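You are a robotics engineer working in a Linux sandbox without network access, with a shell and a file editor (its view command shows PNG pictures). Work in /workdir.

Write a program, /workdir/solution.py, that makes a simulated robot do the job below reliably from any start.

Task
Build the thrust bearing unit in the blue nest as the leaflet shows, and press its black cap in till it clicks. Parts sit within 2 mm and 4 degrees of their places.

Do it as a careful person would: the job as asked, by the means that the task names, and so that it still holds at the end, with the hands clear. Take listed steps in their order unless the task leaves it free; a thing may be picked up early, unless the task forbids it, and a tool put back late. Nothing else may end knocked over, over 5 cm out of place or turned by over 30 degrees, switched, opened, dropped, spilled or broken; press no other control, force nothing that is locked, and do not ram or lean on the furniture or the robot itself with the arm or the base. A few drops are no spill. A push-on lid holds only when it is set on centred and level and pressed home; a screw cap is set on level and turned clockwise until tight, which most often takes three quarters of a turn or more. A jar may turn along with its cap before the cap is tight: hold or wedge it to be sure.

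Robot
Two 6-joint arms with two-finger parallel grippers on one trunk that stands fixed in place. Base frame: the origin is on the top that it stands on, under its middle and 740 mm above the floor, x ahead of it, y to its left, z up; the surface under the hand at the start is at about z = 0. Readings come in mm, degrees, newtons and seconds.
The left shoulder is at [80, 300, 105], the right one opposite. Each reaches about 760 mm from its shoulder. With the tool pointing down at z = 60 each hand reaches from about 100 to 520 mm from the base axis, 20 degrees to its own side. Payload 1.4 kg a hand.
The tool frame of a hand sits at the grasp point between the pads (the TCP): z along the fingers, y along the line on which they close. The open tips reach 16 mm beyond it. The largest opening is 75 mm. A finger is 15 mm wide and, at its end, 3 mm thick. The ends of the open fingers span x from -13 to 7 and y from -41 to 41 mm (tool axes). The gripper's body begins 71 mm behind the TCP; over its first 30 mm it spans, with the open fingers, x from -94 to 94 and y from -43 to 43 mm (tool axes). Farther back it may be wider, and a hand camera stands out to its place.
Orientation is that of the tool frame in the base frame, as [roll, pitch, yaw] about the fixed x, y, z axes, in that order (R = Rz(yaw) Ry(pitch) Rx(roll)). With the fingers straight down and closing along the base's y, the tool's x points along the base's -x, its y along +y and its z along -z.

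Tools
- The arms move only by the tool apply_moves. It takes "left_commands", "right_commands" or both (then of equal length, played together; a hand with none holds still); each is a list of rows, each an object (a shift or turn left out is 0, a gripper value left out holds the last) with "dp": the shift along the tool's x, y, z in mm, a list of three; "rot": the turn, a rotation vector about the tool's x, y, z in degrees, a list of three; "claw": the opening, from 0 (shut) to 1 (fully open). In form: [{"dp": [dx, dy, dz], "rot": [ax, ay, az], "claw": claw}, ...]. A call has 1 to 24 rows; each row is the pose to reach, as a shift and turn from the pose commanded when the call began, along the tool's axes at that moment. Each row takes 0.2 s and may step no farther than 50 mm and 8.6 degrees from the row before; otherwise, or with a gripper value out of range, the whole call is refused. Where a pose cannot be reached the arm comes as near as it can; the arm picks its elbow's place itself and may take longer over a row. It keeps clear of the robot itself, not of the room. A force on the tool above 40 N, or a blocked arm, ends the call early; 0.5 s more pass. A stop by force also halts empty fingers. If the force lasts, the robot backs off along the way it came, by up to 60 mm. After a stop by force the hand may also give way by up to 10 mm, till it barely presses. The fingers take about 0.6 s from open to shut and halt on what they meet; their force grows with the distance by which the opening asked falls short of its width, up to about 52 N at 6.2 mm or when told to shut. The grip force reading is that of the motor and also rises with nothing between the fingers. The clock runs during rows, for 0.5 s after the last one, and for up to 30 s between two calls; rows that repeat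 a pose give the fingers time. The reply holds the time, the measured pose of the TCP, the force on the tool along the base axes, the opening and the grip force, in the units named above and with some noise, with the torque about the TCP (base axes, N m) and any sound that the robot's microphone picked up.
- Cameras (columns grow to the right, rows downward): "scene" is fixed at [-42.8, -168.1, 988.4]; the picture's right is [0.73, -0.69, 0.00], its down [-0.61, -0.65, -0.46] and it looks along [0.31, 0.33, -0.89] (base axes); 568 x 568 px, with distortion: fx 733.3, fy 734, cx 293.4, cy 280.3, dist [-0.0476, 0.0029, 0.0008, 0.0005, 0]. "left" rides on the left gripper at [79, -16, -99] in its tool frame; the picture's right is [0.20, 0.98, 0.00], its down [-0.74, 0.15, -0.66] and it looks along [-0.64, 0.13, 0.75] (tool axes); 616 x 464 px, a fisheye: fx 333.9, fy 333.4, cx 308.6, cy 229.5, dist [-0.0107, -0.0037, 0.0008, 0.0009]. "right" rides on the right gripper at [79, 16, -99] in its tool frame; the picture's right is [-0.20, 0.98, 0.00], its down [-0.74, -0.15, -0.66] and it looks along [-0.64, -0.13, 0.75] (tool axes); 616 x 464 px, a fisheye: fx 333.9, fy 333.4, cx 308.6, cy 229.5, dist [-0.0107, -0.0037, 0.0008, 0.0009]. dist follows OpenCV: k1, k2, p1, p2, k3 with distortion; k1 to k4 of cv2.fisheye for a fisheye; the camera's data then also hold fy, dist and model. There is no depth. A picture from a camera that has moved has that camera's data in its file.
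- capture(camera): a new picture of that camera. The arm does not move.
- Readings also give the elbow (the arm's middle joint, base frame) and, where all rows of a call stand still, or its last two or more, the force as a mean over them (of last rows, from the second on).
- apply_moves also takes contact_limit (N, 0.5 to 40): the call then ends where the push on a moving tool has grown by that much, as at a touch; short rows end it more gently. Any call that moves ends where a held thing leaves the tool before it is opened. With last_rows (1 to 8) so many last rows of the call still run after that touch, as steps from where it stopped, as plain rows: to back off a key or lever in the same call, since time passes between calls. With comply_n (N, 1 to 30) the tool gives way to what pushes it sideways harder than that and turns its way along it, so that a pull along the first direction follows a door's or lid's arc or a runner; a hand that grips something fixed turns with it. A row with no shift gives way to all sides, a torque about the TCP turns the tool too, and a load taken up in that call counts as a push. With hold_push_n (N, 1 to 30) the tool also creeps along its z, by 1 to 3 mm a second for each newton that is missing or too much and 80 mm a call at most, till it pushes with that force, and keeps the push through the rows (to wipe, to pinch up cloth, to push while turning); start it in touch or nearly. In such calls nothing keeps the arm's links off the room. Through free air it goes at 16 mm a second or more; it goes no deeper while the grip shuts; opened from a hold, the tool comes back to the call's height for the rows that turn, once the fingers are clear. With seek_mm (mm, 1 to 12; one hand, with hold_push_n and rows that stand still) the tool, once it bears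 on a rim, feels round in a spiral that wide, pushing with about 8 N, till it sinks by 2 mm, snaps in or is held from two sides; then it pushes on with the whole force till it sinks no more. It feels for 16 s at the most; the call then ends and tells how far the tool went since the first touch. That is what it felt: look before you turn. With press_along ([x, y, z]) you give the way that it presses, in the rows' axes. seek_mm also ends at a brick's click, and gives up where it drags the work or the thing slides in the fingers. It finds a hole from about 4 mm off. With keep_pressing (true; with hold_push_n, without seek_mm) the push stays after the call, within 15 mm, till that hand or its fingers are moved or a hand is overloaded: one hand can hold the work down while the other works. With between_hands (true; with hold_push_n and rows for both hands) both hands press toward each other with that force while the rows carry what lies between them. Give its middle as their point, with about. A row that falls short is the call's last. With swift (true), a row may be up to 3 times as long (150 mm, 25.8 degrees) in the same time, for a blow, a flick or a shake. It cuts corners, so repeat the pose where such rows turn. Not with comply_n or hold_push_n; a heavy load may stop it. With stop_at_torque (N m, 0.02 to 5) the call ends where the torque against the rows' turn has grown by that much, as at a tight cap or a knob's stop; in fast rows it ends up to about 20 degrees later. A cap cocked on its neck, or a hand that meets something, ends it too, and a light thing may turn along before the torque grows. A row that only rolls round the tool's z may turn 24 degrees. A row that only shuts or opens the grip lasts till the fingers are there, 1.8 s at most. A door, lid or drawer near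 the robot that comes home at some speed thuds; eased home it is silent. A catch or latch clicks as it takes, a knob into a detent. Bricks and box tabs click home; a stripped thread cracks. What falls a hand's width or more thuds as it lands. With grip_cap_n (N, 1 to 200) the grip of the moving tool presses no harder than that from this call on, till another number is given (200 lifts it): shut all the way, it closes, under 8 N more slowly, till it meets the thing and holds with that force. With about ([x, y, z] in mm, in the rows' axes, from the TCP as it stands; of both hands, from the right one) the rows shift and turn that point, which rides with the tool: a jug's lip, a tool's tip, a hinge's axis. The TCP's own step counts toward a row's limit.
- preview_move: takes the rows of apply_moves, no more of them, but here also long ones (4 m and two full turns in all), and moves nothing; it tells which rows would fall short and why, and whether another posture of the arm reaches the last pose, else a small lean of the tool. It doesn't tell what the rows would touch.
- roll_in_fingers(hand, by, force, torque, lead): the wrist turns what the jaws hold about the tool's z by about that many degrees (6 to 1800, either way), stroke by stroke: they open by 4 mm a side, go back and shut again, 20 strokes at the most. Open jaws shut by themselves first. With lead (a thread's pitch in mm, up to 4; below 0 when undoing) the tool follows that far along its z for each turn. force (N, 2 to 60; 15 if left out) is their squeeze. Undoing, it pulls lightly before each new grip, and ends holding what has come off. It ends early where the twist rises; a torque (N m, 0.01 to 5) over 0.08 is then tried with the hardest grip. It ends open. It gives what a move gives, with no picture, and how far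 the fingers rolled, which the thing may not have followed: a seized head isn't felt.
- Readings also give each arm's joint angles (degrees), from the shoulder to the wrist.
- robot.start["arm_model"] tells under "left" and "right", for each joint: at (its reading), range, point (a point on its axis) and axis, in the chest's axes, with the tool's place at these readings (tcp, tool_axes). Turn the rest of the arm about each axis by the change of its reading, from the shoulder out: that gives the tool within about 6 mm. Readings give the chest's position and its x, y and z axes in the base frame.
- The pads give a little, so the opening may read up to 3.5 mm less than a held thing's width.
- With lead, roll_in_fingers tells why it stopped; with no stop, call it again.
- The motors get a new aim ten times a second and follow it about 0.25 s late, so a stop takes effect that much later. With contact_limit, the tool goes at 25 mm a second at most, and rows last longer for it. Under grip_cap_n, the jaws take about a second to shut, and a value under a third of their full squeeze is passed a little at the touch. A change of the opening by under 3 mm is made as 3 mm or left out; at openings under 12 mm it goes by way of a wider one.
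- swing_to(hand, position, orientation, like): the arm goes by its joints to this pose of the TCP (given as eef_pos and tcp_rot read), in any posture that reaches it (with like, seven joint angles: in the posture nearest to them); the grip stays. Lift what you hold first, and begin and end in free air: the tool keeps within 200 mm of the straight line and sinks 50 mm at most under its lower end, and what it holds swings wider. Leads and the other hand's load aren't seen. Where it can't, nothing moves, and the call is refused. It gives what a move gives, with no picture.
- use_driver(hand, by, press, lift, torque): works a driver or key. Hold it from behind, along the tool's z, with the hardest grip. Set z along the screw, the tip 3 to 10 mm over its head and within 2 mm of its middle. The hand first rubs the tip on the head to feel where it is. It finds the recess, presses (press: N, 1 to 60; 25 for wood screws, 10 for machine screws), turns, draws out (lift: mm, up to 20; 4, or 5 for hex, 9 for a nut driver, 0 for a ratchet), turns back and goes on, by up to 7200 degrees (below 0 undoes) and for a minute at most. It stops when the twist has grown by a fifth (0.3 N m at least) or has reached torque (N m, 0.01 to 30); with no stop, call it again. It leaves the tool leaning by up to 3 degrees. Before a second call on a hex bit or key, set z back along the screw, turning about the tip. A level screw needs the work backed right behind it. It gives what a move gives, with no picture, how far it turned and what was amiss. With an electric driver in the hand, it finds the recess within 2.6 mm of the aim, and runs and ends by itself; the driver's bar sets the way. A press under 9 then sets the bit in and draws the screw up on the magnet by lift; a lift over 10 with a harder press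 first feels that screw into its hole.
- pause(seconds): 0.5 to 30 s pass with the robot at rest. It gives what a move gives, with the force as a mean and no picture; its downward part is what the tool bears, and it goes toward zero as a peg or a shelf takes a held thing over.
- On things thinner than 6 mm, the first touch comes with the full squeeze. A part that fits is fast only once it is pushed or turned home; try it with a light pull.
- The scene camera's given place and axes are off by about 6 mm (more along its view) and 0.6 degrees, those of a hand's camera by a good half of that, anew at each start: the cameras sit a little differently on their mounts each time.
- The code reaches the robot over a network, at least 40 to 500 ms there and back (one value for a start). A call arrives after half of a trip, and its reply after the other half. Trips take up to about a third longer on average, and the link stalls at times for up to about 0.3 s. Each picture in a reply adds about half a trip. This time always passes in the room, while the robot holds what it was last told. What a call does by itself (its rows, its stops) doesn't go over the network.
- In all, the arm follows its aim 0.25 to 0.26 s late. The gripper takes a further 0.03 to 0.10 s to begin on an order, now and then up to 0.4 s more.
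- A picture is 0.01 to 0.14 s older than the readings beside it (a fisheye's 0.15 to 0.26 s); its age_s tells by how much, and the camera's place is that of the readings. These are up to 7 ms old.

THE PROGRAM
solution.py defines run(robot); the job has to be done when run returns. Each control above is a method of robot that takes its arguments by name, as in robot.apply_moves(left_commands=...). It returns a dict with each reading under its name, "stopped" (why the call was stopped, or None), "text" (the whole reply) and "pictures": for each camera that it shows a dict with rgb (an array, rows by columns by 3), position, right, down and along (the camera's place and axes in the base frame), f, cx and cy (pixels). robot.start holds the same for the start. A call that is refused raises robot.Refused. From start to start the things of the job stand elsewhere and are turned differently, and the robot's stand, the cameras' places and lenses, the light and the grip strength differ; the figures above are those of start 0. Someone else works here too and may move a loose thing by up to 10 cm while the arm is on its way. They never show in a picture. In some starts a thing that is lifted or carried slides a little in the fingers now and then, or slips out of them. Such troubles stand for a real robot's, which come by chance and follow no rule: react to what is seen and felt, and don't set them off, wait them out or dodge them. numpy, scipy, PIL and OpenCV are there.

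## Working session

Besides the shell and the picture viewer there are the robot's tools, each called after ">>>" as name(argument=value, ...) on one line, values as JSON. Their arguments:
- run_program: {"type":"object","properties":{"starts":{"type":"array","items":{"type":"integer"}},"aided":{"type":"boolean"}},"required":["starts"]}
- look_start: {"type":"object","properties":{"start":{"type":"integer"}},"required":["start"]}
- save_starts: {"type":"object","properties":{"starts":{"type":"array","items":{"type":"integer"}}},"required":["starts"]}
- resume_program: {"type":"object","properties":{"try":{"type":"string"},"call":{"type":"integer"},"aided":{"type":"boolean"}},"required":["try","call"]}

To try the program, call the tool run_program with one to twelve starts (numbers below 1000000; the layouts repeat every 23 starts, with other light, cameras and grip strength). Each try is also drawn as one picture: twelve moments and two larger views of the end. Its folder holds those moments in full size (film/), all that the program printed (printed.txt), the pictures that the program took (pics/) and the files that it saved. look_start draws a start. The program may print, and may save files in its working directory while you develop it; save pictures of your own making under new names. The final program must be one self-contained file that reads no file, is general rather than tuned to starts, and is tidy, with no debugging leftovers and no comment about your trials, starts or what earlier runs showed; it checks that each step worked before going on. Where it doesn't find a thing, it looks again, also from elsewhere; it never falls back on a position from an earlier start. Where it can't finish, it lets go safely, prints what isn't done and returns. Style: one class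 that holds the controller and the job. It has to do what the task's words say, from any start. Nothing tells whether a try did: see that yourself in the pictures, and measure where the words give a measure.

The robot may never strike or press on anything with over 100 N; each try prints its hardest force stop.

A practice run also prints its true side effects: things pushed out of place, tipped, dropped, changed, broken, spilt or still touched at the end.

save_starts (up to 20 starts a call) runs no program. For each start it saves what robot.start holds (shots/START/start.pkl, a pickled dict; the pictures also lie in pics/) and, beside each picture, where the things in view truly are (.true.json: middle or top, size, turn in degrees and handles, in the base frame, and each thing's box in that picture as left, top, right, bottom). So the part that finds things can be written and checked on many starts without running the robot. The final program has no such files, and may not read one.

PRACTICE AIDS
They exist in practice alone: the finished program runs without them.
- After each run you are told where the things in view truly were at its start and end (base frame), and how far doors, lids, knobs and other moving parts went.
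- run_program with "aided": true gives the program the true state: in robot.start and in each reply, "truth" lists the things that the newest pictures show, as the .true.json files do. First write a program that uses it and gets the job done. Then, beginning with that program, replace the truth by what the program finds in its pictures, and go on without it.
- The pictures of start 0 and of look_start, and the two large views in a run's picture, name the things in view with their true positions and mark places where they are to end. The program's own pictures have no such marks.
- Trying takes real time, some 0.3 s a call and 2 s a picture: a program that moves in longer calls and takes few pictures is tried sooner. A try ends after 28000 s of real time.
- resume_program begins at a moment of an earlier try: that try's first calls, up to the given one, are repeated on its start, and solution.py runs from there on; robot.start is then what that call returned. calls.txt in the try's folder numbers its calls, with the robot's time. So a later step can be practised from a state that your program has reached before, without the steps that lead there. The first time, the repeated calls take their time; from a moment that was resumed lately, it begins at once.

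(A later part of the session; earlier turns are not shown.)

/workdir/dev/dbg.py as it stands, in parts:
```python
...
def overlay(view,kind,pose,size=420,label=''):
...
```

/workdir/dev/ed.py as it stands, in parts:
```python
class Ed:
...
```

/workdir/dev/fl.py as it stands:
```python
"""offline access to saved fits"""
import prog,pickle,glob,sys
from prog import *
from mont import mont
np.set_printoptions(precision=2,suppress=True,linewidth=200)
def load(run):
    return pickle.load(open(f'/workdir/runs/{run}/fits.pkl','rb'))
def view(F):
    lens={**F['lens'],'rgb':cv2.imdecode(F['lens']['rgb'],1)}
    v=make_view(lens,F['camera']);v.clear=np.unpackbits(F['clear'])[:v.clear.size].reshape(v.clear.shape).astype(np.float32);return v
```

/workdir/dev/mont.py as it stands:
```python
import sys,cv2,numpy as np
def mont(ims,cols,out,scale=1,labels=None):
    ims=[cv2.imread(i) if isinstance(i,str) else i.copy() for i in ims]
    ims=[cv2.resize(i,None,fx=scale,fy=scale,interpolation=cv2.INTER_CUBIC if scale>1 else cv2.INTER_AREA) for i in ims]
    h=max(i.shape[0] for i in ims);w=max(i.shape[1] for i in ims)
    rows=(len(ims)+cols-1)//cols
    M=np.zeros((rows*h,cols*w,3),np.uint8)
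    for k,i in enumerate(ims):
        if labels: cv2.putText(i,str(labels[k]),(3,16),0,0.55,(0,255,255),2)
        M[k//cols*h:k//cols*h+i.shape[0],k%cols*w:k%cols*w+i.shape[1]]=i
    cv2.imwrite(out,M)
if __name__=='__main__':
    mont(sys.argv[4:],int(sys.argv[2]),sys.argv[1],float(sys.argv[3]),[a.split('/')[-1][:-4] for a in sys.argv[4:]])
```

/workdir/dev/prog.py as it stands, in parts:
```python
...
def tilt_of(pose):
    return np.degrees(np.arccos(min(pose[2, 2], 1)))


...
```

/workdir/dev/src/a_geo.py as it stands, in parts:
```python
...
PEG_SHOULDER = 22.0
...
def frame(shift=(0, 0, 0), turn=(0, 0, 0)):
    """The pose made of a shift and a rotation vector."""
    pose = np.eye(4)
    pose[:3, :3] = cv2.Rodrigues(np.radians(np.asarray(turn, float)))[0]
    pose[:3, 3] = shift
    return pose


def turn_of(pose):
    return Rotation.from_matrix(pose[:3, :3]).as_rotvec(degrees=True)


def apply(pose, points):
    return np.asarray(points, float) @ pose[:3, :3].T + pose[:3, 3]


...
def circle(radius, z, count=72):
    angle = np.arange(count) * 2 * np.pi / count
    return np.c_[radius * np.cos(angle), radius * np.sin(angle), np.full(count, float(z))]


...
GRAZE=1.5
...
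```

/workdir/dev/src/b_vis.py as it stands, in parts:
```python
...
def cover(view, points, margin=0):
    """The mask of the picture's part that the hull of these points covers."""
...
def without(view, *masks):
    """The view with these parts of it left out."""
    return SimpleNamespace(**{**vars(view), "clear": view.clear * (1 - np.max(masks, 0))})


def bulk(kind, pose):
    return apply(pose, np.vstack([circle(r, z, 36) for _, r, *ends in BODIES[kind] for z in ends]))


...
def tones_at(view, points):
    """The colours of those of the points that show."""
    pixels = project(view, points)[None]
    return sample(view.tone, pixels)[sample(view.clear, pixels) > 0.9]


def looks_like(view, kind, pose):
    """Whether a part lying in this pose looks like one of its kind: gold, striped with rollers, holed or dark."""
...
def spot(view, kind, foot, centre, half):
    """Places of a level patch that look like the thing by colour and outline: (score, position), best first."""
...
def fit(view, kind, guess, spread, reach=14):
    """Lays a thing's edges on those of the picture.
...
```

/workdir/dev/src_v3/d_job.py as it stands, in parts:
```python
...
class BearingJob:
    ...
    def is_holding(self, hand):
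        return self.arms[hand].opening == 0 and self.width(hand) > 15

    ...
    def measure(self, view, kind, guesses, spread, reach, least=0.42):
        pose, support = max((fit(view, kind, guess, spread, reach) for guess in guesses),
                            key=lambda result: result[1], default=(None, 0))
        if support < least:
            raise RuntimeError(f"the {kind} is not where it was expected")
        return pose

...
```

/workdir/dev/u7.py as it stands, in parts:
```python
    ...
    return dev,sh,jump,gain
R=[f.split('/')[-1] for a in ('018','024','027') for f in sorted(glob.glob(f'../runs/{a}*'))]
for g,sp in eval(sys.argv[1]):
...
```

```bash
cd /workdir/dev; sed -i '/^GRAZE=/d;/^SR=/d' src/a_geo.py; python3 - <<'E'
from ed import Ed
e=Ed('src/b_vis.py')
e('side > GRAZE','side > 1')
e('SR * head','4.8 * head')
e=Ed('src/d_job.py')
e('''        plate = without(view, cover(view, bulk("cup", arm.nest @ to_cup), 8)) if self.done else view
        arm.nest = self.measure(plate, "nest", [arm.nest], (3, 3, 2, 0.7, 0.7, 0.7), 12, 0.3)
''','''        is_empty = self.is_holding(hand) and not self.done
        for least in (0.25, 0.35):
            plate = view if is_empty else without(view, cover(view, bulk("cup", arm.nest @ to_cup), 8))
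            arm.nest = self.measure(plate, "nest", [arm.nest], (3, 3, 3, 1.3, 1.3, 1), 12, least)
''')
e('abs(error[2, 3] + 0.5) < 2 ','abs(error[2, 3] + 0.6) < 2 ')
E
sh mk.sh; tail -5 src/a_geo.py; cat sh.py; for s in 207 208 211 213 217; do echo == $s; grep -E "LOCATE|DROP|TROUBLE" ../runs/025_start$s/log.txt | tail -42 | head -14 | cut -c1-170; done
```

```text
def lattice(*axes):
    return np.stack(np.meshgrid(*axes, indexing="ij"), -1).astype(float)


from fl import *
import dbg
def show(items,cols=3,scale=.8):
    ims=[];lab=[];C={}
    for r,n in items:
        if r not in C: C[r]=load(r)
        F=[f for f in C[r] if f['n']==n][0];v=view(F);im=v.lens['rgb'][...,::-1].astype(np.uint8).copy()
        if 'pose' in F:
            P,_=outline(F['kind'],(inv(F['pose'])@v.camera)[:3,3])
            for q in project(v,apply(F['pose'],P))[::2]: cv2.circle(im,tuple((q*8).astype(int)),7,(0,0,255),-1,cv2.LINE_AA,3)
        ims.append(im);lab.append(f"{r} #{n} {F['what']} {F['kind']} {F.get('s',0):.2f}")
    mont(ims,cols,'v.png',scale,lab)
if __name__=='__main__':
    it=[]
    for a in sys.argv[1:]:
        r,s,ns=a.split(':');it+=[(f'{r}_start{s}',int(n)) for n in ns.split(',')]
    show(it,min(len(it),3))
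== 207
LOCATE#87 c200 cage ok sup 0.75 at [284.9  48.9  30.3] tilt [-23.4 -19.4] tone -0.40 0.53 0.17 place [279.5  44.3   1.7]
LOCATE#89 c203 cage ok sup 0.78 at [283.1  50.6  30.9] tilt [-23.4 -20.1] tone -0.28 0.47 0.17 place [286.8  52.    0. ]
TROUBLE c214 done=2 the fingers missed the cage
LOCATE#95 c217 cage NONE sup 0.58 at [287.7  46.4  14.9] tilt [-12.3 -22.4] tone -0.47 0.87 0.14 place [278.9  43.8   1.5]
LOCATE#119 c257 cage NONE sup 0.00 at [340. 332.  22.] tilt [0. 0.] tone -0.85 -0.02 0.19 place [340. 332.  22.]
TROUBLE c257 done=2 no cage lies where one seemed to be
LOCATE#142 c297 cage ok sup 0.67 at [284.6  50.3  26.3] tilt [-22.2 -18.6] tone -0.14 0.42 0.17 place [310.  80.   0.]
TROUBLE c314 done=2 the fingers missed the cage
LOCATE#149 c317 cage NONE sup 0.60 at [285.1  49.2  27.8] tilt [-15.5 -21.1] tone -0.39 0.65 0.16 place [279.4  43.8   1.7]
LOCATE#173 c357 cage ok sup 0.53 at [285.1  36.5  -4.8] tilt [1.1 1.2] tone -0.16 0.28 0.18 place [311.5  78.5   0. ]
TROUBLE c364 done=2 the cage is not where it was expected
LOCATE#199 c406 cage ok sup 0.75 at [284.2  51.3  30.7] tilt [-23.9 -19.5] tone -0.13 0.46 0.17 place [311.5  80.    0. ]
TROUBLE c422 done=2 the fingers missed the cage
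LOCATE#206 c425 cage ok sup 0.56 at [269.8  53.3  33.8] tilt [1.2 1.3] tone -0.56 0.40 0.07 place [279.3  43.7   1.6]
== 208
DROP 328 washer at [414.2 252.7  46.9] from nest 182
TROUBLE c330 done=3 test drop
LOCATE#140 c335 washer NONE sup 0.63 at [260.9 151.7  31.3] tilt [-5.8 10.7] tone -0.88 0.97 0.07 place [264.1 148.8   0.6]
LOCATE#142 c338 washer ok sup 0.79 at [419.7 231.3   2.3] tilt [  7.4 -11.6] tone 0.00 0.07 0.18 place [413.7 250.5   0. ]
LOCATE#169 c420 cap ok sup 0.80 at [ 54.3 -97.7   5.4] tilt [1.8 1.3] tone -0.78 0.02 0.17 place [  59.5 -101.5    0. ]
DROP 439 cap at [254.6  87.4  53.7] from nest 62
TROUBLE c441 done=4 test drop
LOCATE#177 c445 cap NONE sup 0.58 at [278.6 141.2 -11. ] tilt [-13.6  10.8] tone -0.38 0.06 0.18 place [264.8 149.4   0.3]
LOCATE#178 c448 cap ok sup 0.61 at [343.9  -9.6 -11.4] tilt [0.3 0.9] tone -1.11 0.04 0.18 place [254.2  90.    0. ]
TROUBLE c464 done=4 the fingers missed the cap
LOCATE#185 c467 cap NONE sup 0.56 at [260.5 152.   21.9] tilt [0.6 1.6] tone -0.43 0.06 0.18 place [264.6 149.3   0.5]
LOCATE#192 c475 cap ok sup 0.58 at [311.5  14.8  -0.3] tilt [1.5 2.4] tone -1.17 0.03 0.18 place [310.  11.   0.]
TROUBLE c495 done=4 the fingers missed the cap
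LOCATE#199 c498 cap NONE sup 0.58 at [260.8 150.8  21.3] tilt [0.4 2.1] tone -0.41 0.06 0.18 place [264.5 148.2   0.1]
== 211
LOCATE#63 c147 cage ok sup 0.65 at [326.9 160.4  18. ] tilt [-1.2  4.1] tone -0.52 0.38 0.18 place [265.2 148.6   0.5]
LOCATE#65 c150 cage ok sup 0.72 at [327.5 160.2  16.5] tilt [-0.6  3.2] tone -0.31 0.43 0.18 place [318.1 151.5   0. ]
LOCATE#89 c191 washer ok sup 0.81 at [497.2 254.6  22.4] tilt [-1.2  1.8] tone -0.09 0.07 0.19 place [497.5 254.   22. ]
DROP 212 washer at [440.1 209.4  50.3] from nest 184
TROUBLE c214 done=3 test drop
LOCATE#97 c219 washer NONE sup 0.66 at [252.9 156.3  53. ] tilt [2.7 1.1] tone -0.81 1.04 -0.06 place [265.3 148.4   0.4]
LOCATE#99 c222 washer ok sup 0.84 at [436.1 208.   18.4] tilt [ 14.4 -20.6] tone 0.03 0.08 0.17 place [439.3 209.    0. ]
LOCATE#119 c267 cap ok sup 0.75 at [338.2 110.7   0. ] tilt [0.5 1.7] tone -1.07 0.02 0.19 place [340. 107.   0.]
DROP 286 cap at [288.1 137.3  52.4] from nest 25
TROUBLE c288 done=4 test drop
LOCATE#127 c292 cap NONE sup 0.56 at [260.9 150.5  21.2] tilt [0.1 2.1] tone -0.40 0.06 0.18 place [264.7 148.    0.4]
LOCATE#128 c295 cap NONE sup 0.64 at [283.3 142.   -8.4] tilt [-30.7  11.7] tone -0.21 0.06 0.18 place [286.8 138.8   0. ]
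TROUBLE c295 done=4 no cap lies where one seemed to be
LOCATE#135 c303 cap ok sup 0.55 at [403.1  79.    0.4] tilt [0.4 2.7] tone -1.03 0.03 0.19 place [407.5  77.    0. ]
== 213
LOCATE#15 c29 cup ok sup 0.88 at [359.  -54.6  -0.4] tilt [-2.9 -0.6] tone -0.64 1.11 -0.14 place [350.5 -62.5   0. ]
DROP 51 cup at [329.1   4.   54.2] from nest 70
TROUBLE c53 done=0 test drop
LOCATE#23 c57 cup NONE sup 0.25 at [384.5  22.7  15.6] tilt [28.5  1.4] tone -0.04 0.00 -0.01 place [285.9  60.9   3.3]
LOCATE#24 c61 cup NONE sup 0.57 at [434.   12.4   8.7] tilt [-1.4  0.9] tone -0.52 0.99 -0.14 place [327.9   4.    0. ]
TROUBLE c61 done=0 no cup lies where one seemed to be
LOCATE#31 c69 cup NONE sup 0.48 at [434.5  -0.5  -2.1] tilt [-0.5 -0.5] tone -0.44 0.98 -0.12 place [431.5  -2.5   0. ]
TROUBLE c69 done=0 no cup lies where one seemed to be
LOCATE#38 c77 cup ok sup 0.51 at [439.7   3.9   2.8] tilt [-3.5 -0.2] tone -0.35 1.01 -0.11 place [431.5  -2.5   0. ]
LOCATE#60 c131 cup NONE sup 0.42 at [284.7  61.4   9. ] tilt [-2.7 -1.4] tone -0.45 1.00 -0.11 place [284.1  61.4   4.5]
LOCATE#67 c139 cup NONE sup 0.46 at [283.8  50.7   4.9] tilt [-0.5  0.3] tone -0.26 0.94 -0.11 place [284.5  51.5   0. ]
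TROUBLE c139 done=0 no cup lies where one seemed to be
LOCATE#74 c147 cup NONE sup 0.42 at [287.1  62.1   8.6] tilt [ -9.3 -11.4] tone -0.44 0.99 -0.11 place [284.5  51.5   0. ]
TROUBLE c147 done=0 no cup lies where one seemed to be
== 217
LOCATE#15 c31 cup ok sup 0.86 at [ 201.9 -212.9   -2.1] tilt [ 2.4 -0.4] tone -0.51 1.06 -0.14 place [ 202. -208.    0.]
DROP 47 cup at [275.1 -70.7  52.7] from nest 64
TROUBLE c49 done=0 test drop
LOCATE#22 c53 cup NONE sup 0.30 at [244.8 -97.2   3.7] tilt [2.8 0.3] tone -0.32 0.94 -0.11 place [277.5  -5.8   0.5]
LOCATE#23 c56 cup NONE sup 0.23 at [262.2 -85.8  22.2] tilt [-8.5  3. ] tone -0.51 0.96 -0.12 place [275.8 -71.3   0. ]
TROUBLE c56 done=0 no cup lies where one seemed to be
LOCATE#30 c64 cup NONE sup 0.62 at [262.1 -91.2  27.9] tilt [-36.    1.4] tone -1.41 1.52 -0.29 place [ 208.  -197.5    0. ]
TROUBLE c64 done=0 no cup lies where one seemed to be
LOCATE#53 c102 cup NONE sup 0.34 at [ 251.  -103.6   25.7] tilt [-19.7 -12.3] tone -0.65 0.90 -0.14 place [ 208.  -197.5    0. ]
TROUBLE c102 done=0 no cup lies where one seemed to be
LOCATE#76 c141 cup NONE sup 0.29 at [270.2 -77.2  -9.6] tilt [-14.   -9.9] tone -0.49 0.98 -0.14 place [260.5 -89.5   0. ]
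TROUBLE c141 done=0 no cup lies where one seemed to be
LOCATE#99 c180 cup NONE sup 0.37 at [ 266.7 -101.8   11.5] tilt [-15.9  20.6] tone -1.10 1.62 -0.31 place [ 208.  -197.5    0. ]
TROUBLE c180 done=0 no cup lies where one seemed to be
```

```bash
cd /workdir/dev; python3 - <<'E'
from fl import *
ims=[];lab=[]
for s,ns in((213,(23,24,31,60,67)),(217,(22,23,30,53,76,99)),(208,(178,192,227)),(211,(135,))):
    C=load(f'025_start{s}')
    for n in ns:
        F=[f for f in C if f['n']==n][0];ims.append(view(F).lens['rgb'][...,::-1].copy());lab.append(f'{s}#{n}')
mont(ims,5,'v.png',.6,lab)
E
for s in 208 211 213 217; do echo $s $(grep -oE "LOCATE#[0-9]+" ../runs/025_start$s/log.txt | cut -c8- | tr '\n' ' '); done
```

```text
208 14 21 22 30 31 38 39 46 47 69 77 79 103 111 113 131 140 142 169 177 178 185 192 199 206 213 220 226 227 234 253 273 292 311 330 349 368 387 406
211 16 38 54 63 65 89 97 99 119 127 128 135 155 156 169 170 177 184 195 212 229 246 247 262 263 269 270 284 285 298 299 311 312 323
213 15 23 24 31 38 60 67 74 89 112 135 158 181 204 227 250 273 296
217 15 22 23 30 53 76 99 122 145 168 191 214 237 260 283 306 329
```

View /workdir/dev/v.png

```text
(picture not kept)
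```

```bash
cd /workdir/dev; python3 - <<'E'
from ed import Ed
e=Ed('src/a_geo.py')
e('(13.7, 33.0), (14.5, 0.8)],','(13.7, 33.0),\n            (14.5, 0.8), (14.7, 11.0), (25.6, 13.0)],')
e('(-1, 14.0, 0, 33.0)],','(-1, 14.0, 0, 33.0), (-1, 24.5, 11.0, 15.0)],')
e=Ed('src/b_vis.py')
e('''def colours(tone):''','''def lowest(kind, pose):
    return bulk(kind, pose)[:, 2].min()


def lying(kind, turn):
    """The pose of a part that lies on the ground with its middle over the origin, tipped by a rotation vector."""
    pose = frame(turn=turn) @ frame((0, 0, -bulk(kind, np.eye(4))[:, 2].max() / 2))
    return frame((0, 0, -lowest(kind, pose))) @ pose


def colours(tone):''')
E
sh mk.sh; cat > w1.py <<'E'
from fl import *
from multiprocessing import Pool
cv2.setNumThreads(1)
T={'cup':(20,90,170),'cap':(20,47,135,170)}
def job(r):
    out=[]
    for F in load(r):
        if F['what']=='locate' and F['kind'] in T:
            v=view(F);kind=F['kind'];level=frame(turn=turn_of(F['nest']));place=F['place'];fits=[]
            for found in [found for foot in {0, PEG_SHOULDER} for _, found in spot(v, kind, foot, place, (30, 30))[:4]]:
                fits.append(fit(v, kind, frame(found) @ level, (10, 10, 10, 1.5, 1.5, 0.01), 16))
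                fits+=[fit(v,kind,frame(found)@level@lying(kind,t),(8,8,10,10,10,.01),20) for a in T[kind] for t in circle(a,0,12 if 30<a<150 else 5)]
            fits=[f for f in fits if -12<lowest(kind,f[0])<42 and looks_like(v,kind,f[0])]
            b=[max([f for f in fits if lo<=tilt_of(f[0])<hi],key=lambda f:f[1],default=(np.eye(4),0)) for lo,hi in((0,60),(60,150),(150,181))]
            def plain(p):
                t=tones_at(v,apply(p,np.vstack([circle(r,0,40) for r in(8,16,22,25)])));return t[:,0].std() if len(t) else 0
            if max(x[1] for x in b)>.45: out.append((kind,r,F['n'],' | '.join('%.2f t%3.0f z%3.0f'%(s,tilt_of(p),lowest(kind,p)) for p,s in b),'%.2f'%plain(b[2][0])))
    return out
R=[f.split('/')[-1] for a in ('018','024','025') for f in sorted(glob.glob(f'../runs/{a}*'))]
for x in sorted(x for o in Pool(2).map(job,R,1) for x in o): print(x[0],x[1][1:].replace('_start',':'),*x[2:])
E
time python3 w1.py
```

```text
cap 18:10 101 0.69 t  4 z -3 | 0.42 t123 z-12 | 0.46 t175 z -3 0.26
cap 18:20 96 0.76 t  2 z -2 | 0.48 t129 z -9 | 0.50 t170 z -2 0.31
cap 18:21 95 0.77 t  3 z -2 | 0.52 t134 z -7 | 0.50 t178 z -0 0.33
cap 18:22 116 0.80 t  2 z -1 | 0.45 t121 z-10 | 0.53 t178 z 14 0.36
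cap 18:27 118 0.72 t  2 z -1 | 0.44 t133 z -6 | 0.48 t179 z  1 0.35
cap 18:29 96 0.76 t  2 z -2 | 0.50 t129 z -9 | 0.49 t174 z -1 0.35
cap 18:41 106 0.72 t  4 z 13 | 0.31 t137 z-11 | 0.44 t172 z 12 0.64
cap 18:41 115 0.68 t  4 z  4 | 0.32 t136 z -4 | 0.49 t177 z  5 0.57
cap 18:48 108 0.74 t  3 z  3 | 0.37 t140 z 13 | 0.52 t179 z  5 0.48
cap 18:48 135 0.73 t  3 z 11 | 0.39 t134 z 17 | 0.54 t176 z 13 0.55
cap 18:48 155 0.71 t  3 z  8 | 0.43 t 62 z -8 | 0.56 t172 z  3 0.72
cap 18:48 174 0.79 t 26 z 23 | 0.50 t131 z 21 | 0.51 t154 z 24 0.24
cap 18:48 175 0.78 t 26 z 21 | 0.47 t145 z 21 | 0.50 t152 z 22 0.26
cap 18:74 90 0.78 t  0 z  2 | 0.34 t141 z 12 | 0.55 t179 z 14 0.49
cap 18:74 98 0.75 t  1 z -1 | 0.37 t140 z  3 | 0.51 t180 z 12 0.49
cap 24:103 101 0.72 t  3 z -4 | 0.27 t127 z 20 | 0.48 t177 z  1 0.60
cap 24:16 96 0.74 t  3 z -1 | 0.46 t 67 z-12 | 0.50 t178 z  1 0.39
cap 24:200 108 0.76 t  3 z -1 | 0.48 t126 z -8 | 0.49 t171 z -1 0.33
cap 24:200 115 0.75 t  3 z  1 | 0.44 t 62 z-10 | 0.49 t178 z  1 0.34
cap 24:209 110 0.70 t  4 z  5 | 0.38 t142 z  9 | 0.51 t178 z  6 0.55
cap 24:218 137 0.79 t  3 z -4 | 0.29 t143 z-11 | 0.52 t177 z  5 0.56
cap 24:218 147 0.75 t  3 z -4 | 0.26 t140 z  1 | 0.47 t177 z -3 0.52
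cap 24:234 102 0.72 t  2 z -1 | 0.44 t134 z -6 | 0.49 t175 z -0 0.36
cap 24:234 110 0.74 t  2 z  1 | 0.46 t135 z -5 | 0.48 t171 z  0 0.39
cap 24:48 101 0.72 t  3 z  6 | 0.38 t142 z 10 | 0.50 t178 z  8 0.50
cap 24:80 124 0.75 t  3 z -4 | 0.29 t129 z -2 | 0.48 t177 z  7 0.55
cap 24:80 134 0.81 t  3 z -6 | 0.28 t128 z-10 | 0.50 t177 z -5 0.59
cap 24:80 143 0.78 t  4 z -1 | 0.42 t133 z -4 | 0.52 t176 z -7 0.38
cap 25:208 169 0.80 t  2 z  5 | 0.53 t129 z -3 | 0.52 t179 z  7 0.41
cap 25:208 178 0.62 t  1 z-12 | 0.48 t 69 z-11 | 0.77 t177 z  0 0.48
cap 25:208 192 0.58 t  3 z -1 | 0.40 t139 z  3 | 0.69 t177 z -1 0.37
cap 25:208 206 0.60 t  2 z -1 | 0.49 t125 z -9 | 0.70 t177 z -1 0.47
cap 25:208 220 0.57 t  3 z -0 | 0.38 t137 z  9 | 0.65 t178 z  0 0.38
cap 25:208 227 0.46 t 38 z -4 | 0.36 t134 z-11 | 0.36 t170 z  4 0.55
cap 25:208 234 0.47 t 24 z 18 | 0.45 t 62 z -8 | 0.46 t177 z 29 0.49
cap 25:208 273 0.39 t 18 z 15 | 0.44 t148 z 22 | 0.46 t151 z 19 0.07
cap 25:210 131 0.73 t  3 z -2 | 0.46 t129 z -9 | 0.47 t170 z -2 0.33
cap 25:211 119 0.75 t  2 z -0 | 0.49 t129 z -9 | 0.51 t177 z  0 0.36
cap 25:211 128 0.45 t  2 z  1 | 0.40 t127 z 14 | 0.71 t177 z  2 0.63
cap 25:211 135 0.55 t  3 z -0 | 0.42 t136 z -1 | 0.70 t177 z  0 0.36
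cap 25:211 155 0.53 t  3 z 25 | 0.46 t141 z 16 | 0.61 t177 z 25 0.42
cap 25:211 156 0.55 t  5 z 24 | 0.45 t142 z 16 | 0.63 t177 z 25 0.39
cap 25:211 169 0.56 t  4 z 25 | 0.46 t140 z 18 | 0.62 t175 z 25 0.41
cap 25:211 170 0.53 t  5 z 11 | 0.46 t141 z 17 | 0.63 t175 z 24 0.38
cap 25:211 177 0.55 t 11 z 22 | 0.56 t134 z 22 | 0.66 t171 z 24 0.40
cap 25:211 184 0.58 t 15 z 11 | 0.47 t140 z 20 | 0.66 t170 z 24 0.28
cap 25:211 195 0.56 t 11 z 22 | 0.54 t138 z 21 | 0.65 t170 z 24 0.36
cap 25:211 212 0.66 t 25 z 12 | 0.29 t131 z  0 | 0.27 t177 z 25 0.20
cap 25:211 229 0.58 t  7 z 23 | 0.49 t142 z 18 | 0.62 t171 z 23 0.17
cap 25:211 246 0.58 t  1 z 15 | 0.48 t136 z 18 | 0.63 t175 z 24 0.41
cap 25:211 247 0.55 t  3 z 25 | 0.46 t144 z 17 | 0.62 t175 z 24 0.40
cap 25:211 262 0.55 t  3 z 25 | 0.47 t139 z 15 | 0.61 t177 z 25 0.41
cap 25:211 263 0.55 t  4 z 24 | 0.46 t141 z 16 | 0.62 t177 z 24 0.39
cap 25:211 269 0.53 t  3 z 25 | 0.42 t142 z 14 | 0.61 t177 z 25 0.41
cap 25:211 270 0.53 t  3 z 25 | 0.45 t137 z 15 | 0.63 t178 z 25 0.39
cap 25:211 284 0.56 t  3 z 26 | 0.45 t140 z 20 | 0.62 t176 z 25 0.40
cap 25:211 285 0.55 t  2 z 15 | 0.46 t140 z 17 | 0.61 t176 z 25 0.39
cap 25:211 298 0.55 t  5 z 24 | 0.45 t135 z 18 | 0.61 t176 z 24 0.41
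cap 25:211 299 0.57 t  5 z 24 | 0.46 t138 z 17 | 0.62 t176 z 24 0.38
cap 25:211 311 0.55 t  3 z 25 | 0.48 t142 z 16 | 0.63 t176 z 24 0.42
cap 25:211 312 0.55 t  3 z 25 | 0.45 t139 z 17 | 0.64 t176 z 25 0.39
cap 25:211 323 0.56 t  6 z 23 | 0.49 t136 z  5 | 0.66 t176 z 24 0.34
cap 25:212 165 0.73 t  1 z -1 | 0.39 t142 z  8 | 0.53 t179 z 12 0.46
cap 25:212 173 0.76 t 36 z 24 | 0.49 t140 z 25 | 0.42 t150 z 26 0.42
cap 25:212 174 0.76 t 36 z 25 | 0.48 t142 z 26 | 0.43 t160 z 27 0.41
cap 25:214 180 0.71 t  1 z -1 | 0.46 t129 z -8 | 0.48 t177 z -1 0.32
cap 25:214 187 0.71 t  2 z -3 | 0.40 t132 z -5 | 0.49 t176 z  7 0.48
cap 25:214 188 0.74 t  1 z -2 | 0.49 t128 z -9 | 0.48 t178 z -0 0.43
cap 25:215 118 0.80 t  2 z -1 | 0.44 t120 z-11 | 0.52 t178 z -0 0.34
cap 25:215 126 0.80 t 13 z 17 | 0.32 t142 z-10 | 0.51 t167 z 26 0.51
cap 25:215 127 0.76 t 13 z 16 | 0.34 t147 z 20 | 0.59 t167 z 26 0.40
cap 25:216 151 0.79 t  2 z  5 | 0.41 t148 z 12 | 0.53 t178 z  7 0.48
cup 18:10 15 0.76 t  1 z -4 | 0.27 t100 z -5 | 0.86 t177 z -5 0.30
cup 18:16 14 0.70 t  1 z  2 | 0.38 t 93 z -6 | 0.87 t180 z  2 0.54
cup 18:20 15 0.82 t  4 z -5 | 0.45 t100 z 27 | 0.98 t179 z -4 0.23
cup 18:21 14 0.64 t  2 z -0 | 0.33 t 97 z  1 | 0.81 t180 z  1 0.57
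cup 18:22 15 0.85 t  1 z -1 | 0.36 t 85 z 15 | 0.92 t179 z -0 0.27
cup 18:27 14 0.85 t  4 z  2 | 0.37 t 93 z  2 | 0.86 t176 z  1 0.26
cup 18:29 15 0.88 t  3 z -2 | 0.39 t100 z -5 | 0.93 t177 z -2 0.28
cup 18:41 15 0.62 t  2 z  4 | 0.71 t 85 z -6 | 0.78 t178 z -0 0.84
cup 18:48 18 0.80 t  2 z -5 | 0.61 t149 z-12 | 0.87 t178 z -5 0.34
cup 18:74 14 0.77 t  0 z -2 | 0.32 t105 z -5 | 0.89 t180 z -2 0.35
cup 18:80 14 0.67 t  3 z -5 | 0.32 t 92 z  4 | 0.87 t177 z -5 0.56
cup 18:80 23 0.66 t  2 z  5 | 0.54 t 79 z 26 | 0.38 t156 z -6 0.48
cup 18:80 31 0.69 t  4 z -5 | 0.33 t 95 z -5 | 0.92 t177 z -5 0.49
cup 24:103 14 0.65 t  4 z -5 | 0.34 t 98 z -3 | 0.81 t175 z -5 0.56
cup 24:16 14 0.69 t  0 z  2 | 0.40 t 94 z -6 | 0.92 t180 z  2 0.54
cup 24:200 15 0.86 t  4 z -0 | 0.49 t 92 z -7 | 0.94 t176 z -0 0.24
cup 24:209 18 0.73 t  2 z -5 | 0.56 t 63 z 29 | 0.87 t177 z -6 0.36
cup 24:218 14 0.70 t  3 z -6 | 0.29 t 90 z-12 | 0.86 t176 z -5 0.56
cup 24:218 22 0.83 t 18 z -0 | 0.55 t 99 z-11 | 0.61 t171 z -6 0.32
cup 24:218 23 0.86 t 19 z  0 | 0.46 t107 z -8 | 0.54 t172 z  1 0.34
cup 24:218 30 0.64 t 19 z -2 | 0.48 t 89 z-11 | 0.78 t159 z -6 0.64
cup 24:218 37 0.86 t 15 z  0 | 0.46 t 99 z 22 | 0.56 t170 z -9 0.32
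cup 24:218 38 0.63 t 16 z -2 | 0.31 t 86 z -5 | 0.78 t162 z -6 0.68
cup 24:218 46 0.39 t 10 z 25 | 0.62 t 98 z  7 | 0.67 t173 z 20 0.61
cup 24:218 47 0.53 t 10 z  7 | 0.63 t 86 z -1 | 0.94 t178 z  4 0.71
cup 24:218 54 0.70 t  5 z -6 | 0.71 t 91 z-11 | 0.89 t175 z -8 0.75
cup 24:234 14 0.83 t  3 z  2 | 0.37 t 94 z  4 | 0.89 t176 z  2 0.26
cup 24:48 18 0.82 t  2 z -5 | 0.34 t 96 z 20 | 0.88 t178 z -5 0.34
cup 24:80 14 0.64 t  3 z -5 | 0.33 t 95 z -7 | 0.81 t177 z -5 0.50
cup 24:80 22 0.80 t 15 z  1 | 0.56 t 84 z-11 | 0.55 t176 z  7 0.39
cup 24:80 30 0.71 t  2 z -1 | 0.43 t 89 z -9 | 0.84 t176 z -2 0.66
cup 25:207 21 0.73 t  3 z -2 | 0.41 t 97 z-11 | 0.90 t177 z -2 0.47
cup 25:207 29 0.70 t  2 z 13 | 0.48 t 98 z-11 | 0.89 t178 z 13 0.54
cup 25:207 30 0.76 t  2 z 14 | 0.57 t 93 z -9 | 0.91 t178 z 14 0.35
cup 25:208 14 0.79 t  2 z -3 | 0.35 t 91 z 12 | 0.82 t178 z -2 0.28
cup 25:208 21 0.77 t  3 z -1 | 0.67 t 82 z -5 | 0.89 t177 z -2 0.34
cup 25:208 22 0.83 t  2 z -2 | 0.34 t101 z  3 | 0.89 t178 z -2 0.25
cup 25:208 30 0.81 t  3 z 12 | 0.63 t101 z  3 | 0.90 t177 z 12 0.29
cup 25:208 31 0.84 t  2 z 12 | 0.56 t102 z-11 | 0.90 t178 z 12 0.28
cup 25:208 38 0.82 t 18 z -0 | 0.46 t 84 z -3 | 0.91 t163 z -0 0.34
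cup 25:208 39 0.78 t 18 z -1 | 0.43 t 97 z  0 | 0.95 t163 z -1 0.27
cup 25:208 46 0.74 t  2 z -1 | 0.65 t 88 z -6 | 0.80 t178 z -1 0.27
cup 25:208 47 0.78 t  2 z -2 | 0.35 t 84 z-12 | 0.80 t178 z -2 0.26
cup 25:210 15 0.83 t  4 z -1 | 0.54 t102 z-12 | 0.89 t176 z -1 0.29
cup 25:210 23 0.85 t  5 z -3 | 0.29 t 94 z -3 | 0.91 t175 z -2 0.26
cup 25:211 16 0.77 t  4 z  2 | 0.38 t100 z  5 | 0.87 t176 z  2 0.32
cup 25:212 20 0.81 t  0 z -2 | 0.41 t110 z-12 | 0.96 t179 z -2 0.35
cup 25:212 28 0.78 t  3 z -1 | 0.57 t 94 z -9 | 0.64 t174 z 11 0.63
cup 25:212 29 0.75 t  3 z -3 | 0.39 t 92 z-10 | 0.85 t177 z -4 0.56
cup 25:213 15 0.88 t  3 z -2 | 0.33 t 92 z  3 | 0.92 t177 z -2 0.29
cup 25:213 24 0.39 t 28 z  5 | 0.61 t 76 z -2 | 0.94 t178 z  8 0.02
cup 25:213 31 0.48 t  1 z -2 | 0.30 t 89 z 16 | 0.90 t179 z -3 0.14
cup 25:213 38 0.51 t  4 z  1 | 0.58 t105 z -8 | 0.95 t176 z  1 0.02
cup 25:213 60 0.42 t 14 z  1 | 0.36 t103 z  0 | 0.79 t177 z  8 0.04
cup 25:213 67 0.47 t  1 z  4 | 0.34 t 91 z 25 | 0.88 t179 z  4 0.23
cup 25:213 74 0.43 t 15 z  1 | 0.37 t 84 z-11 | 0.80 t177 z  7 0.07
cup 25:213 89 0.41 t  0 z  3 | 0.41 t100 z -6 | 0.76 t180 z  3 0.14
cup 25:213 112 0.37 t  3 z 26 | 0.43 t 97 z 18 | 0.75 t177 z  3 0.03
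cup 25:213 135 0.40 t  1 z  2 | 0.69 t105 z -9 | 0.77 t179 z  2 0.16
cup 25:213 158 0.48 t  1 z  4 | 0.41 t 94 z -1 | 0.88 t179 z  3 0.33
cup 25:213 204 0.45 t  0 z  3 | 0.36 t 91 z  3 | 0.86 t179 z  2 0.12
cup 25:213 227 0.46 t  1 z  4 | 0.36 t108 z -5 | 0.88 t179 z  4 0.20
cup 25:213 273 0.41 t  2 z 25 | 0.42 t111 z -4 | 0.80 t178 z  1 0.06
cup 25:213 296 0.47 t  3 z  7 | 0.29 t 88 z 25 | 0.92 t177 z  7 0.06
cup 25:214 14 0.82 t  3 z -1 | 0.33 t 96 z 20 | 0.89 t178 z -0 0.26
cup 25:214 21 0.83 t  1 z -2 | 0.39 t 89 z 12 | 0.86 t179 z -2 0.30
cup 25:214 22 0.86 t  3 z -1 | 0.38 t 97 z -3 | 0.92 t178 z -0 0.26
cup 25:215 15 0.87 t  1 z -3 | 0.35 t 97 z -3 | 0.94 t179 z -3 0.31
cup 25:215 23 0.88 t  1 z -3 | 0.31 t 74 z -9 | 0.93 t179 z -3 0.29
cup 25:216 14 0.86 t  2 z -3 | 0.36 t 85 z 22 | 0.92 t178 z -3 0.29
cup 25:216 22 0.46 t  8 z -1 | 0.54 t 82 z 15 | 0.96 t178 z -6 0.20
cup 25:216 23 0.86 t  2 z -3 | 0.45 t 83 z 22 | 0.92 t178 z -3 0.25
cup 25:217 15 0.86 t  2 z -3 | 0.39 t 97 z -0 | 0.92 t177 z -3 0.34
cup 25:217 22 0.26 t 34 z -8 | 0.53 t 88 z -3 | 0.36 t165 z  1 0.38
cup 25:217 23 0.22 t 34 z -5 | 0.80 t 90 z -1 | 0.28 t167 z 10 0.21
cup 25:217 30 0.53 t 59 z -4 | 0.91 t 90 z -4 | 0.00 t  0 z  0 0.00
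cup 25:217 53 0.38 t 33 z  2 | 0.77 t 90 z -4 | 0.43 t157 z 14 0.43
cup 25:217 76 0.26 t 21 z 22 | 0.86 t 91 z -2 | 0.34 t161 z -5 0.22
cup 25:217 99 0.46 t 32 z -4 | 0.78 t 91 z -5 | 0.50 t158 z  2 0.36
cup 25:217 122 0.26 t 17 z -2 | 0.78 t 91 z -1 | 0.30 t161 z  0 0.21
cup 25:217 168 0.17 t 21 z -1 | 0.67 t 91 z  5 | 0.23 t158 z -3 0.33
cup 25:217 191 0.32 t 19 z 14 | 0.85 t 91 z -2 | 0.38 t159 z  1 0.24
cup 25:217 214 0.56 t 25 z 24 | 0.72 t 91 z -6 | 0.60 t169 z  5 0.14
cup 25:217 237 0.26 t 26 z 16 | 0.80 t 90 z -3 | 0.34 t160 z -3 0.19
cup 25:217 260 0.24 t 26 z -4 | 0.71 t 92 z  5 | 0.31 t172 z  8 0.29
cup 25:217 306 0.45 t 28 z  9 | 0.80 t 88 z -1 | 0.51 t164 z  1 0.27
cup 25:217 329 0.29 t 23 z  5 | 0.86 t 91 z -2 | 0.39 t161 z 19 0.22
real	2m21.281s
user	4m31.792s
sys	0m1.393s
```

```bash
cd /workdir/dev; awk '/LOCATE#227/,/LOCATE#273/' ../runs/025_start208/log.txt | grep -E "seen|SEARCH|LOCATE" | cut -c1-200 | head -30; python3 - <<'E'
from fl import *
from dbg import overlay
C=load('025_start208');ims=[]
for n in (227,234):
    F=[f for f in C if f['n']==n][0];v=view(F);level=frame(turn=turn_of(F['nest']))
    print([(foot,[(round(float(s),2),p) for s,p in spot(v,'cap',foot,F['place'],(30,30))]) for foot in(0,22)],F['place'])
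F=[f for f in C if f['n']==227][0];v=view(F)
fits=[fit(v,'cap',frame(F['pose'][:3,3]*(1,1,0)+d)@level@lying('cap',t),(8,8,10,10,10,.01),20) for a in (47,135) for t in circle(a,0,12) for d in [(0,0,0),*circle(12,0,4)]]
for p,s in sorted(fits,key=lambda f:-f[1])[:12:3]: print(s,tilt_of(p),lowest('cap',p),apply(p,(0,0,16.5)),looks_like(v,'cap',p));ims.append(overlay(v,'cap',p))
cv2.imwrite('v.png',np.hstack(ims))
E
```

```text
LOCATE#227 c551 cap NONE sup 0.45 at [314.3  -4.4   8.7] tilt [  4.2 -32.5] tone -1.22 0.12 0.18 place [311.8  14.3   0. ]
    seen# 228 cap radial [(1.18, 68, -101, 0), (0.42, 698, 344, 0), (0.38, 463, 305, 0), (0.3, 415, -196, 0), (0.3, 635, 339, 0)]
    seen# 229 cap fisheye [(0.33, 376, 255, 0), (0.25, 470, 321, 0), (0.23, 440, 302, 0), (0.22, 638, 563, 0), (0.22, 404, 273, 0)]
    seen# 230 cap fisheye [(0.28, 541, -391, 0), (0.23, 571, -598, 0), (0.23, 395, -173, 0), (0.22, 379, -434, 0), (0.21, 439, -362, 0)]
    seen# 231 cap radial [(0.41, 514, 335, 0), (0.36, 355, 252, 0), (0.31, 317, -10, 0), (0.27, 449, 294, 0), (0.23, -12, 369, 0)]
    seen# 232 cap fisheye [(0.38, 140, 512, 0), (0.38, 497, 372, 0), (0.35, 359, 275, 0), (0.29, 451, 317, 0), (0.29, 533, 609, 0)]
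    seen# 233 cap fisheye [(0.45, 283, -26, 0), (0.27, 517, -247, 0), (0.24, 338, -469, 0), (0.22, 406, -386, 0), (0.2, 440, -343, 0)]
SEARCH c556 cap [  68.5 -101.5    0. ]
LOCATE#234 c560 cap NONE sup 0.48 at [  4.2 -15.8  32.4] tilt [-17.   -4.6] tone -0.77 -0.13 0.20 place [  68.5 -101.5    0. ]
    seen# 235 cap radial [(0.83, 68, -101, 0), (0.42, 698, 344, 0), (0.38, 463, 305, 0), (0.3, 415, -196, 0), (0.3, 635, 339, 0)]
    seen# 236 cap fisheye [(0.33, 376, 255, 0), (0.25, 470, 321, 0), (0.23, 440, 302, 0), (0.22, 638, 563, 0), (0.22, 404, 273, 0)]
    seen# 237 cap fisheye [(0.28, 541, -391, 0), (0.23, 571, -598, 0), (0.23, 395, -173, 0), (0.22, 379, -434, 0), (0.21, 439, -362, 0)]
    seen# 238 cap radial [(0.41, 514, 335, 0), (0.36, 353, 252, 0), (0.32, 311, -16, 0), (0.28, 469, 303, 0), (0.28, 448, 291, 0)]
    seen# 239 cap fisheye [(0.4, 140, 512, 0), (0.37, 358, 275, 0), (0.34, 494, 372, 0), (0.29, 451, 320, 0), (0.27, 521, 602, 0)]
    seen# 240 cap fisheye [(0.44, 283, -26, 0), (0.27, 518, -245, 0), (0.24, 338, -470, 0), (0.23, 404, -388, 0)]
    seen# 241 cap radial [(0.43, 448, 185, 0), (0.31, 317, -10, 0), (0.29, 704, 260, 0), (0.28, 277, 155, 0), (0.27, 410, 200, 0)]
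    seen# 242 cap fisheye [(0.53, 488, 351, 0), (0.42, 271, 147, 0), (0.38, 347, 267, 0), (0.31, 433, 312, 0), (0.3, 677, 276, 0)]
    seen# 243 cap radial [(0.43, 440, 90, 0), (0.39, 239, 89, 0), (0.31, 311, -16, 0), (0.24, 703, 332, 0), (0.23, -12, 371, 0)]
    seen# 244 cap fisheye [(0.4, 328, 267, 0), (0.4, 355, 273, 0), (0.3, 260, 155, 0), (0.25, 8, -34, 0), (0.22, -20, -97, 0)]
    seen# 245 cap radial [(0.41, 514, 335, 0), (0.37, 353, 252, 0), (0.32, 311, -14, 0), (0.27, 448, 291, 0), (0.27, 469, 303, 0)]
    seen# 246 cap fisheye [(0.46, 314, 234, 0), (0.29, 353, 284, 0), (0.25, 368, -451, 0)]
    seen# 247 cap radial [(0.42, 515, 335, 0), (0.36, 353, 251, 0), (0.35, 236, -206, 0), (0.29, 448, 291, 0), (0.29, 469, 303, 0)]
    seen# 248 cap fisheye [(0.31, 4, 5, 0), (0.27, 583, -191, 0), (0.2, -11, 63, 0)]
    seen# 249 cap radial [(0.51, 514, 335, 0), (0.36, 355, 252, 0), (0.32, 311, -16, 0), (0.29, 440, 305, 0), (0.22, -14, 369, 0)]
    seen# 250 cap fisheye [(0.38, 386, 270, 0), (0.34, 188, 570, 0), (0.33, 463, 324, 0), (0.3, 625, 363, 0), (0.22, 98, 467, 0)]
    seen# 251 cap radial [(0.5, 508, 344, 0), (0.36, 355, 251, 0), (0.32, 311, -16, 0), (0.3, 443, 305, 0), (0.22, -12, 369, 0)]
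    seen# 252 cap fisheye [(0.46, 515, 404, 0), (0.44, 373, 300, 0), (0.34, 193, 591, 0), (0.32, 521, 639, 0), (0.27, 448, 354, 0)]
SEARCH c588 cap [488.5 351.5   0. ]
LOCATE#253 c591 cap NONE sup 0.38 at [464.2 304.7 -24.3] tilt [-9.2  4.3] tone -0.75 -0.03 0.20 place [488.5 351.5   0. ]
    seen# 254 cap radial [(0.83, 68, -101, 0), (0.42, 698, 344, 0), (0.38, 463, 305, 0), (0.3, 415, -196, 0), (0.3, 635, 339, 0)]
[(0, [(0.53, array([318.3, -13.7,   0. ]))]), (22, [(0.37, array([307.8,   1.3,  22. ]))])] [311.8  14.3   0. ]
[(0, [(0.22, array([-13.5, -24.5,   0. ]))]), (22, [(0.55, array([  61.5, -200. ,   22. ])), (0.24, array([ -6. , -21.5,  22. ]))])] [  68.5 -101.5    0. ]
0.5724068570094829 43.273093214292516 -17.353185751766247 [326.1 -27.4   4.2] True
0.5597134502091665 139.77158741786803 -1.4599869622456296 [316.2 -15.3  20.2] False
0.38132047240575595 135.68851221459258 -1.094375021703648 [315.3  -7.1  20.5] True
0.36683376121851513 38.45277485715277 0.09587126606742125 [313.9  -6.4  21.7] False
```

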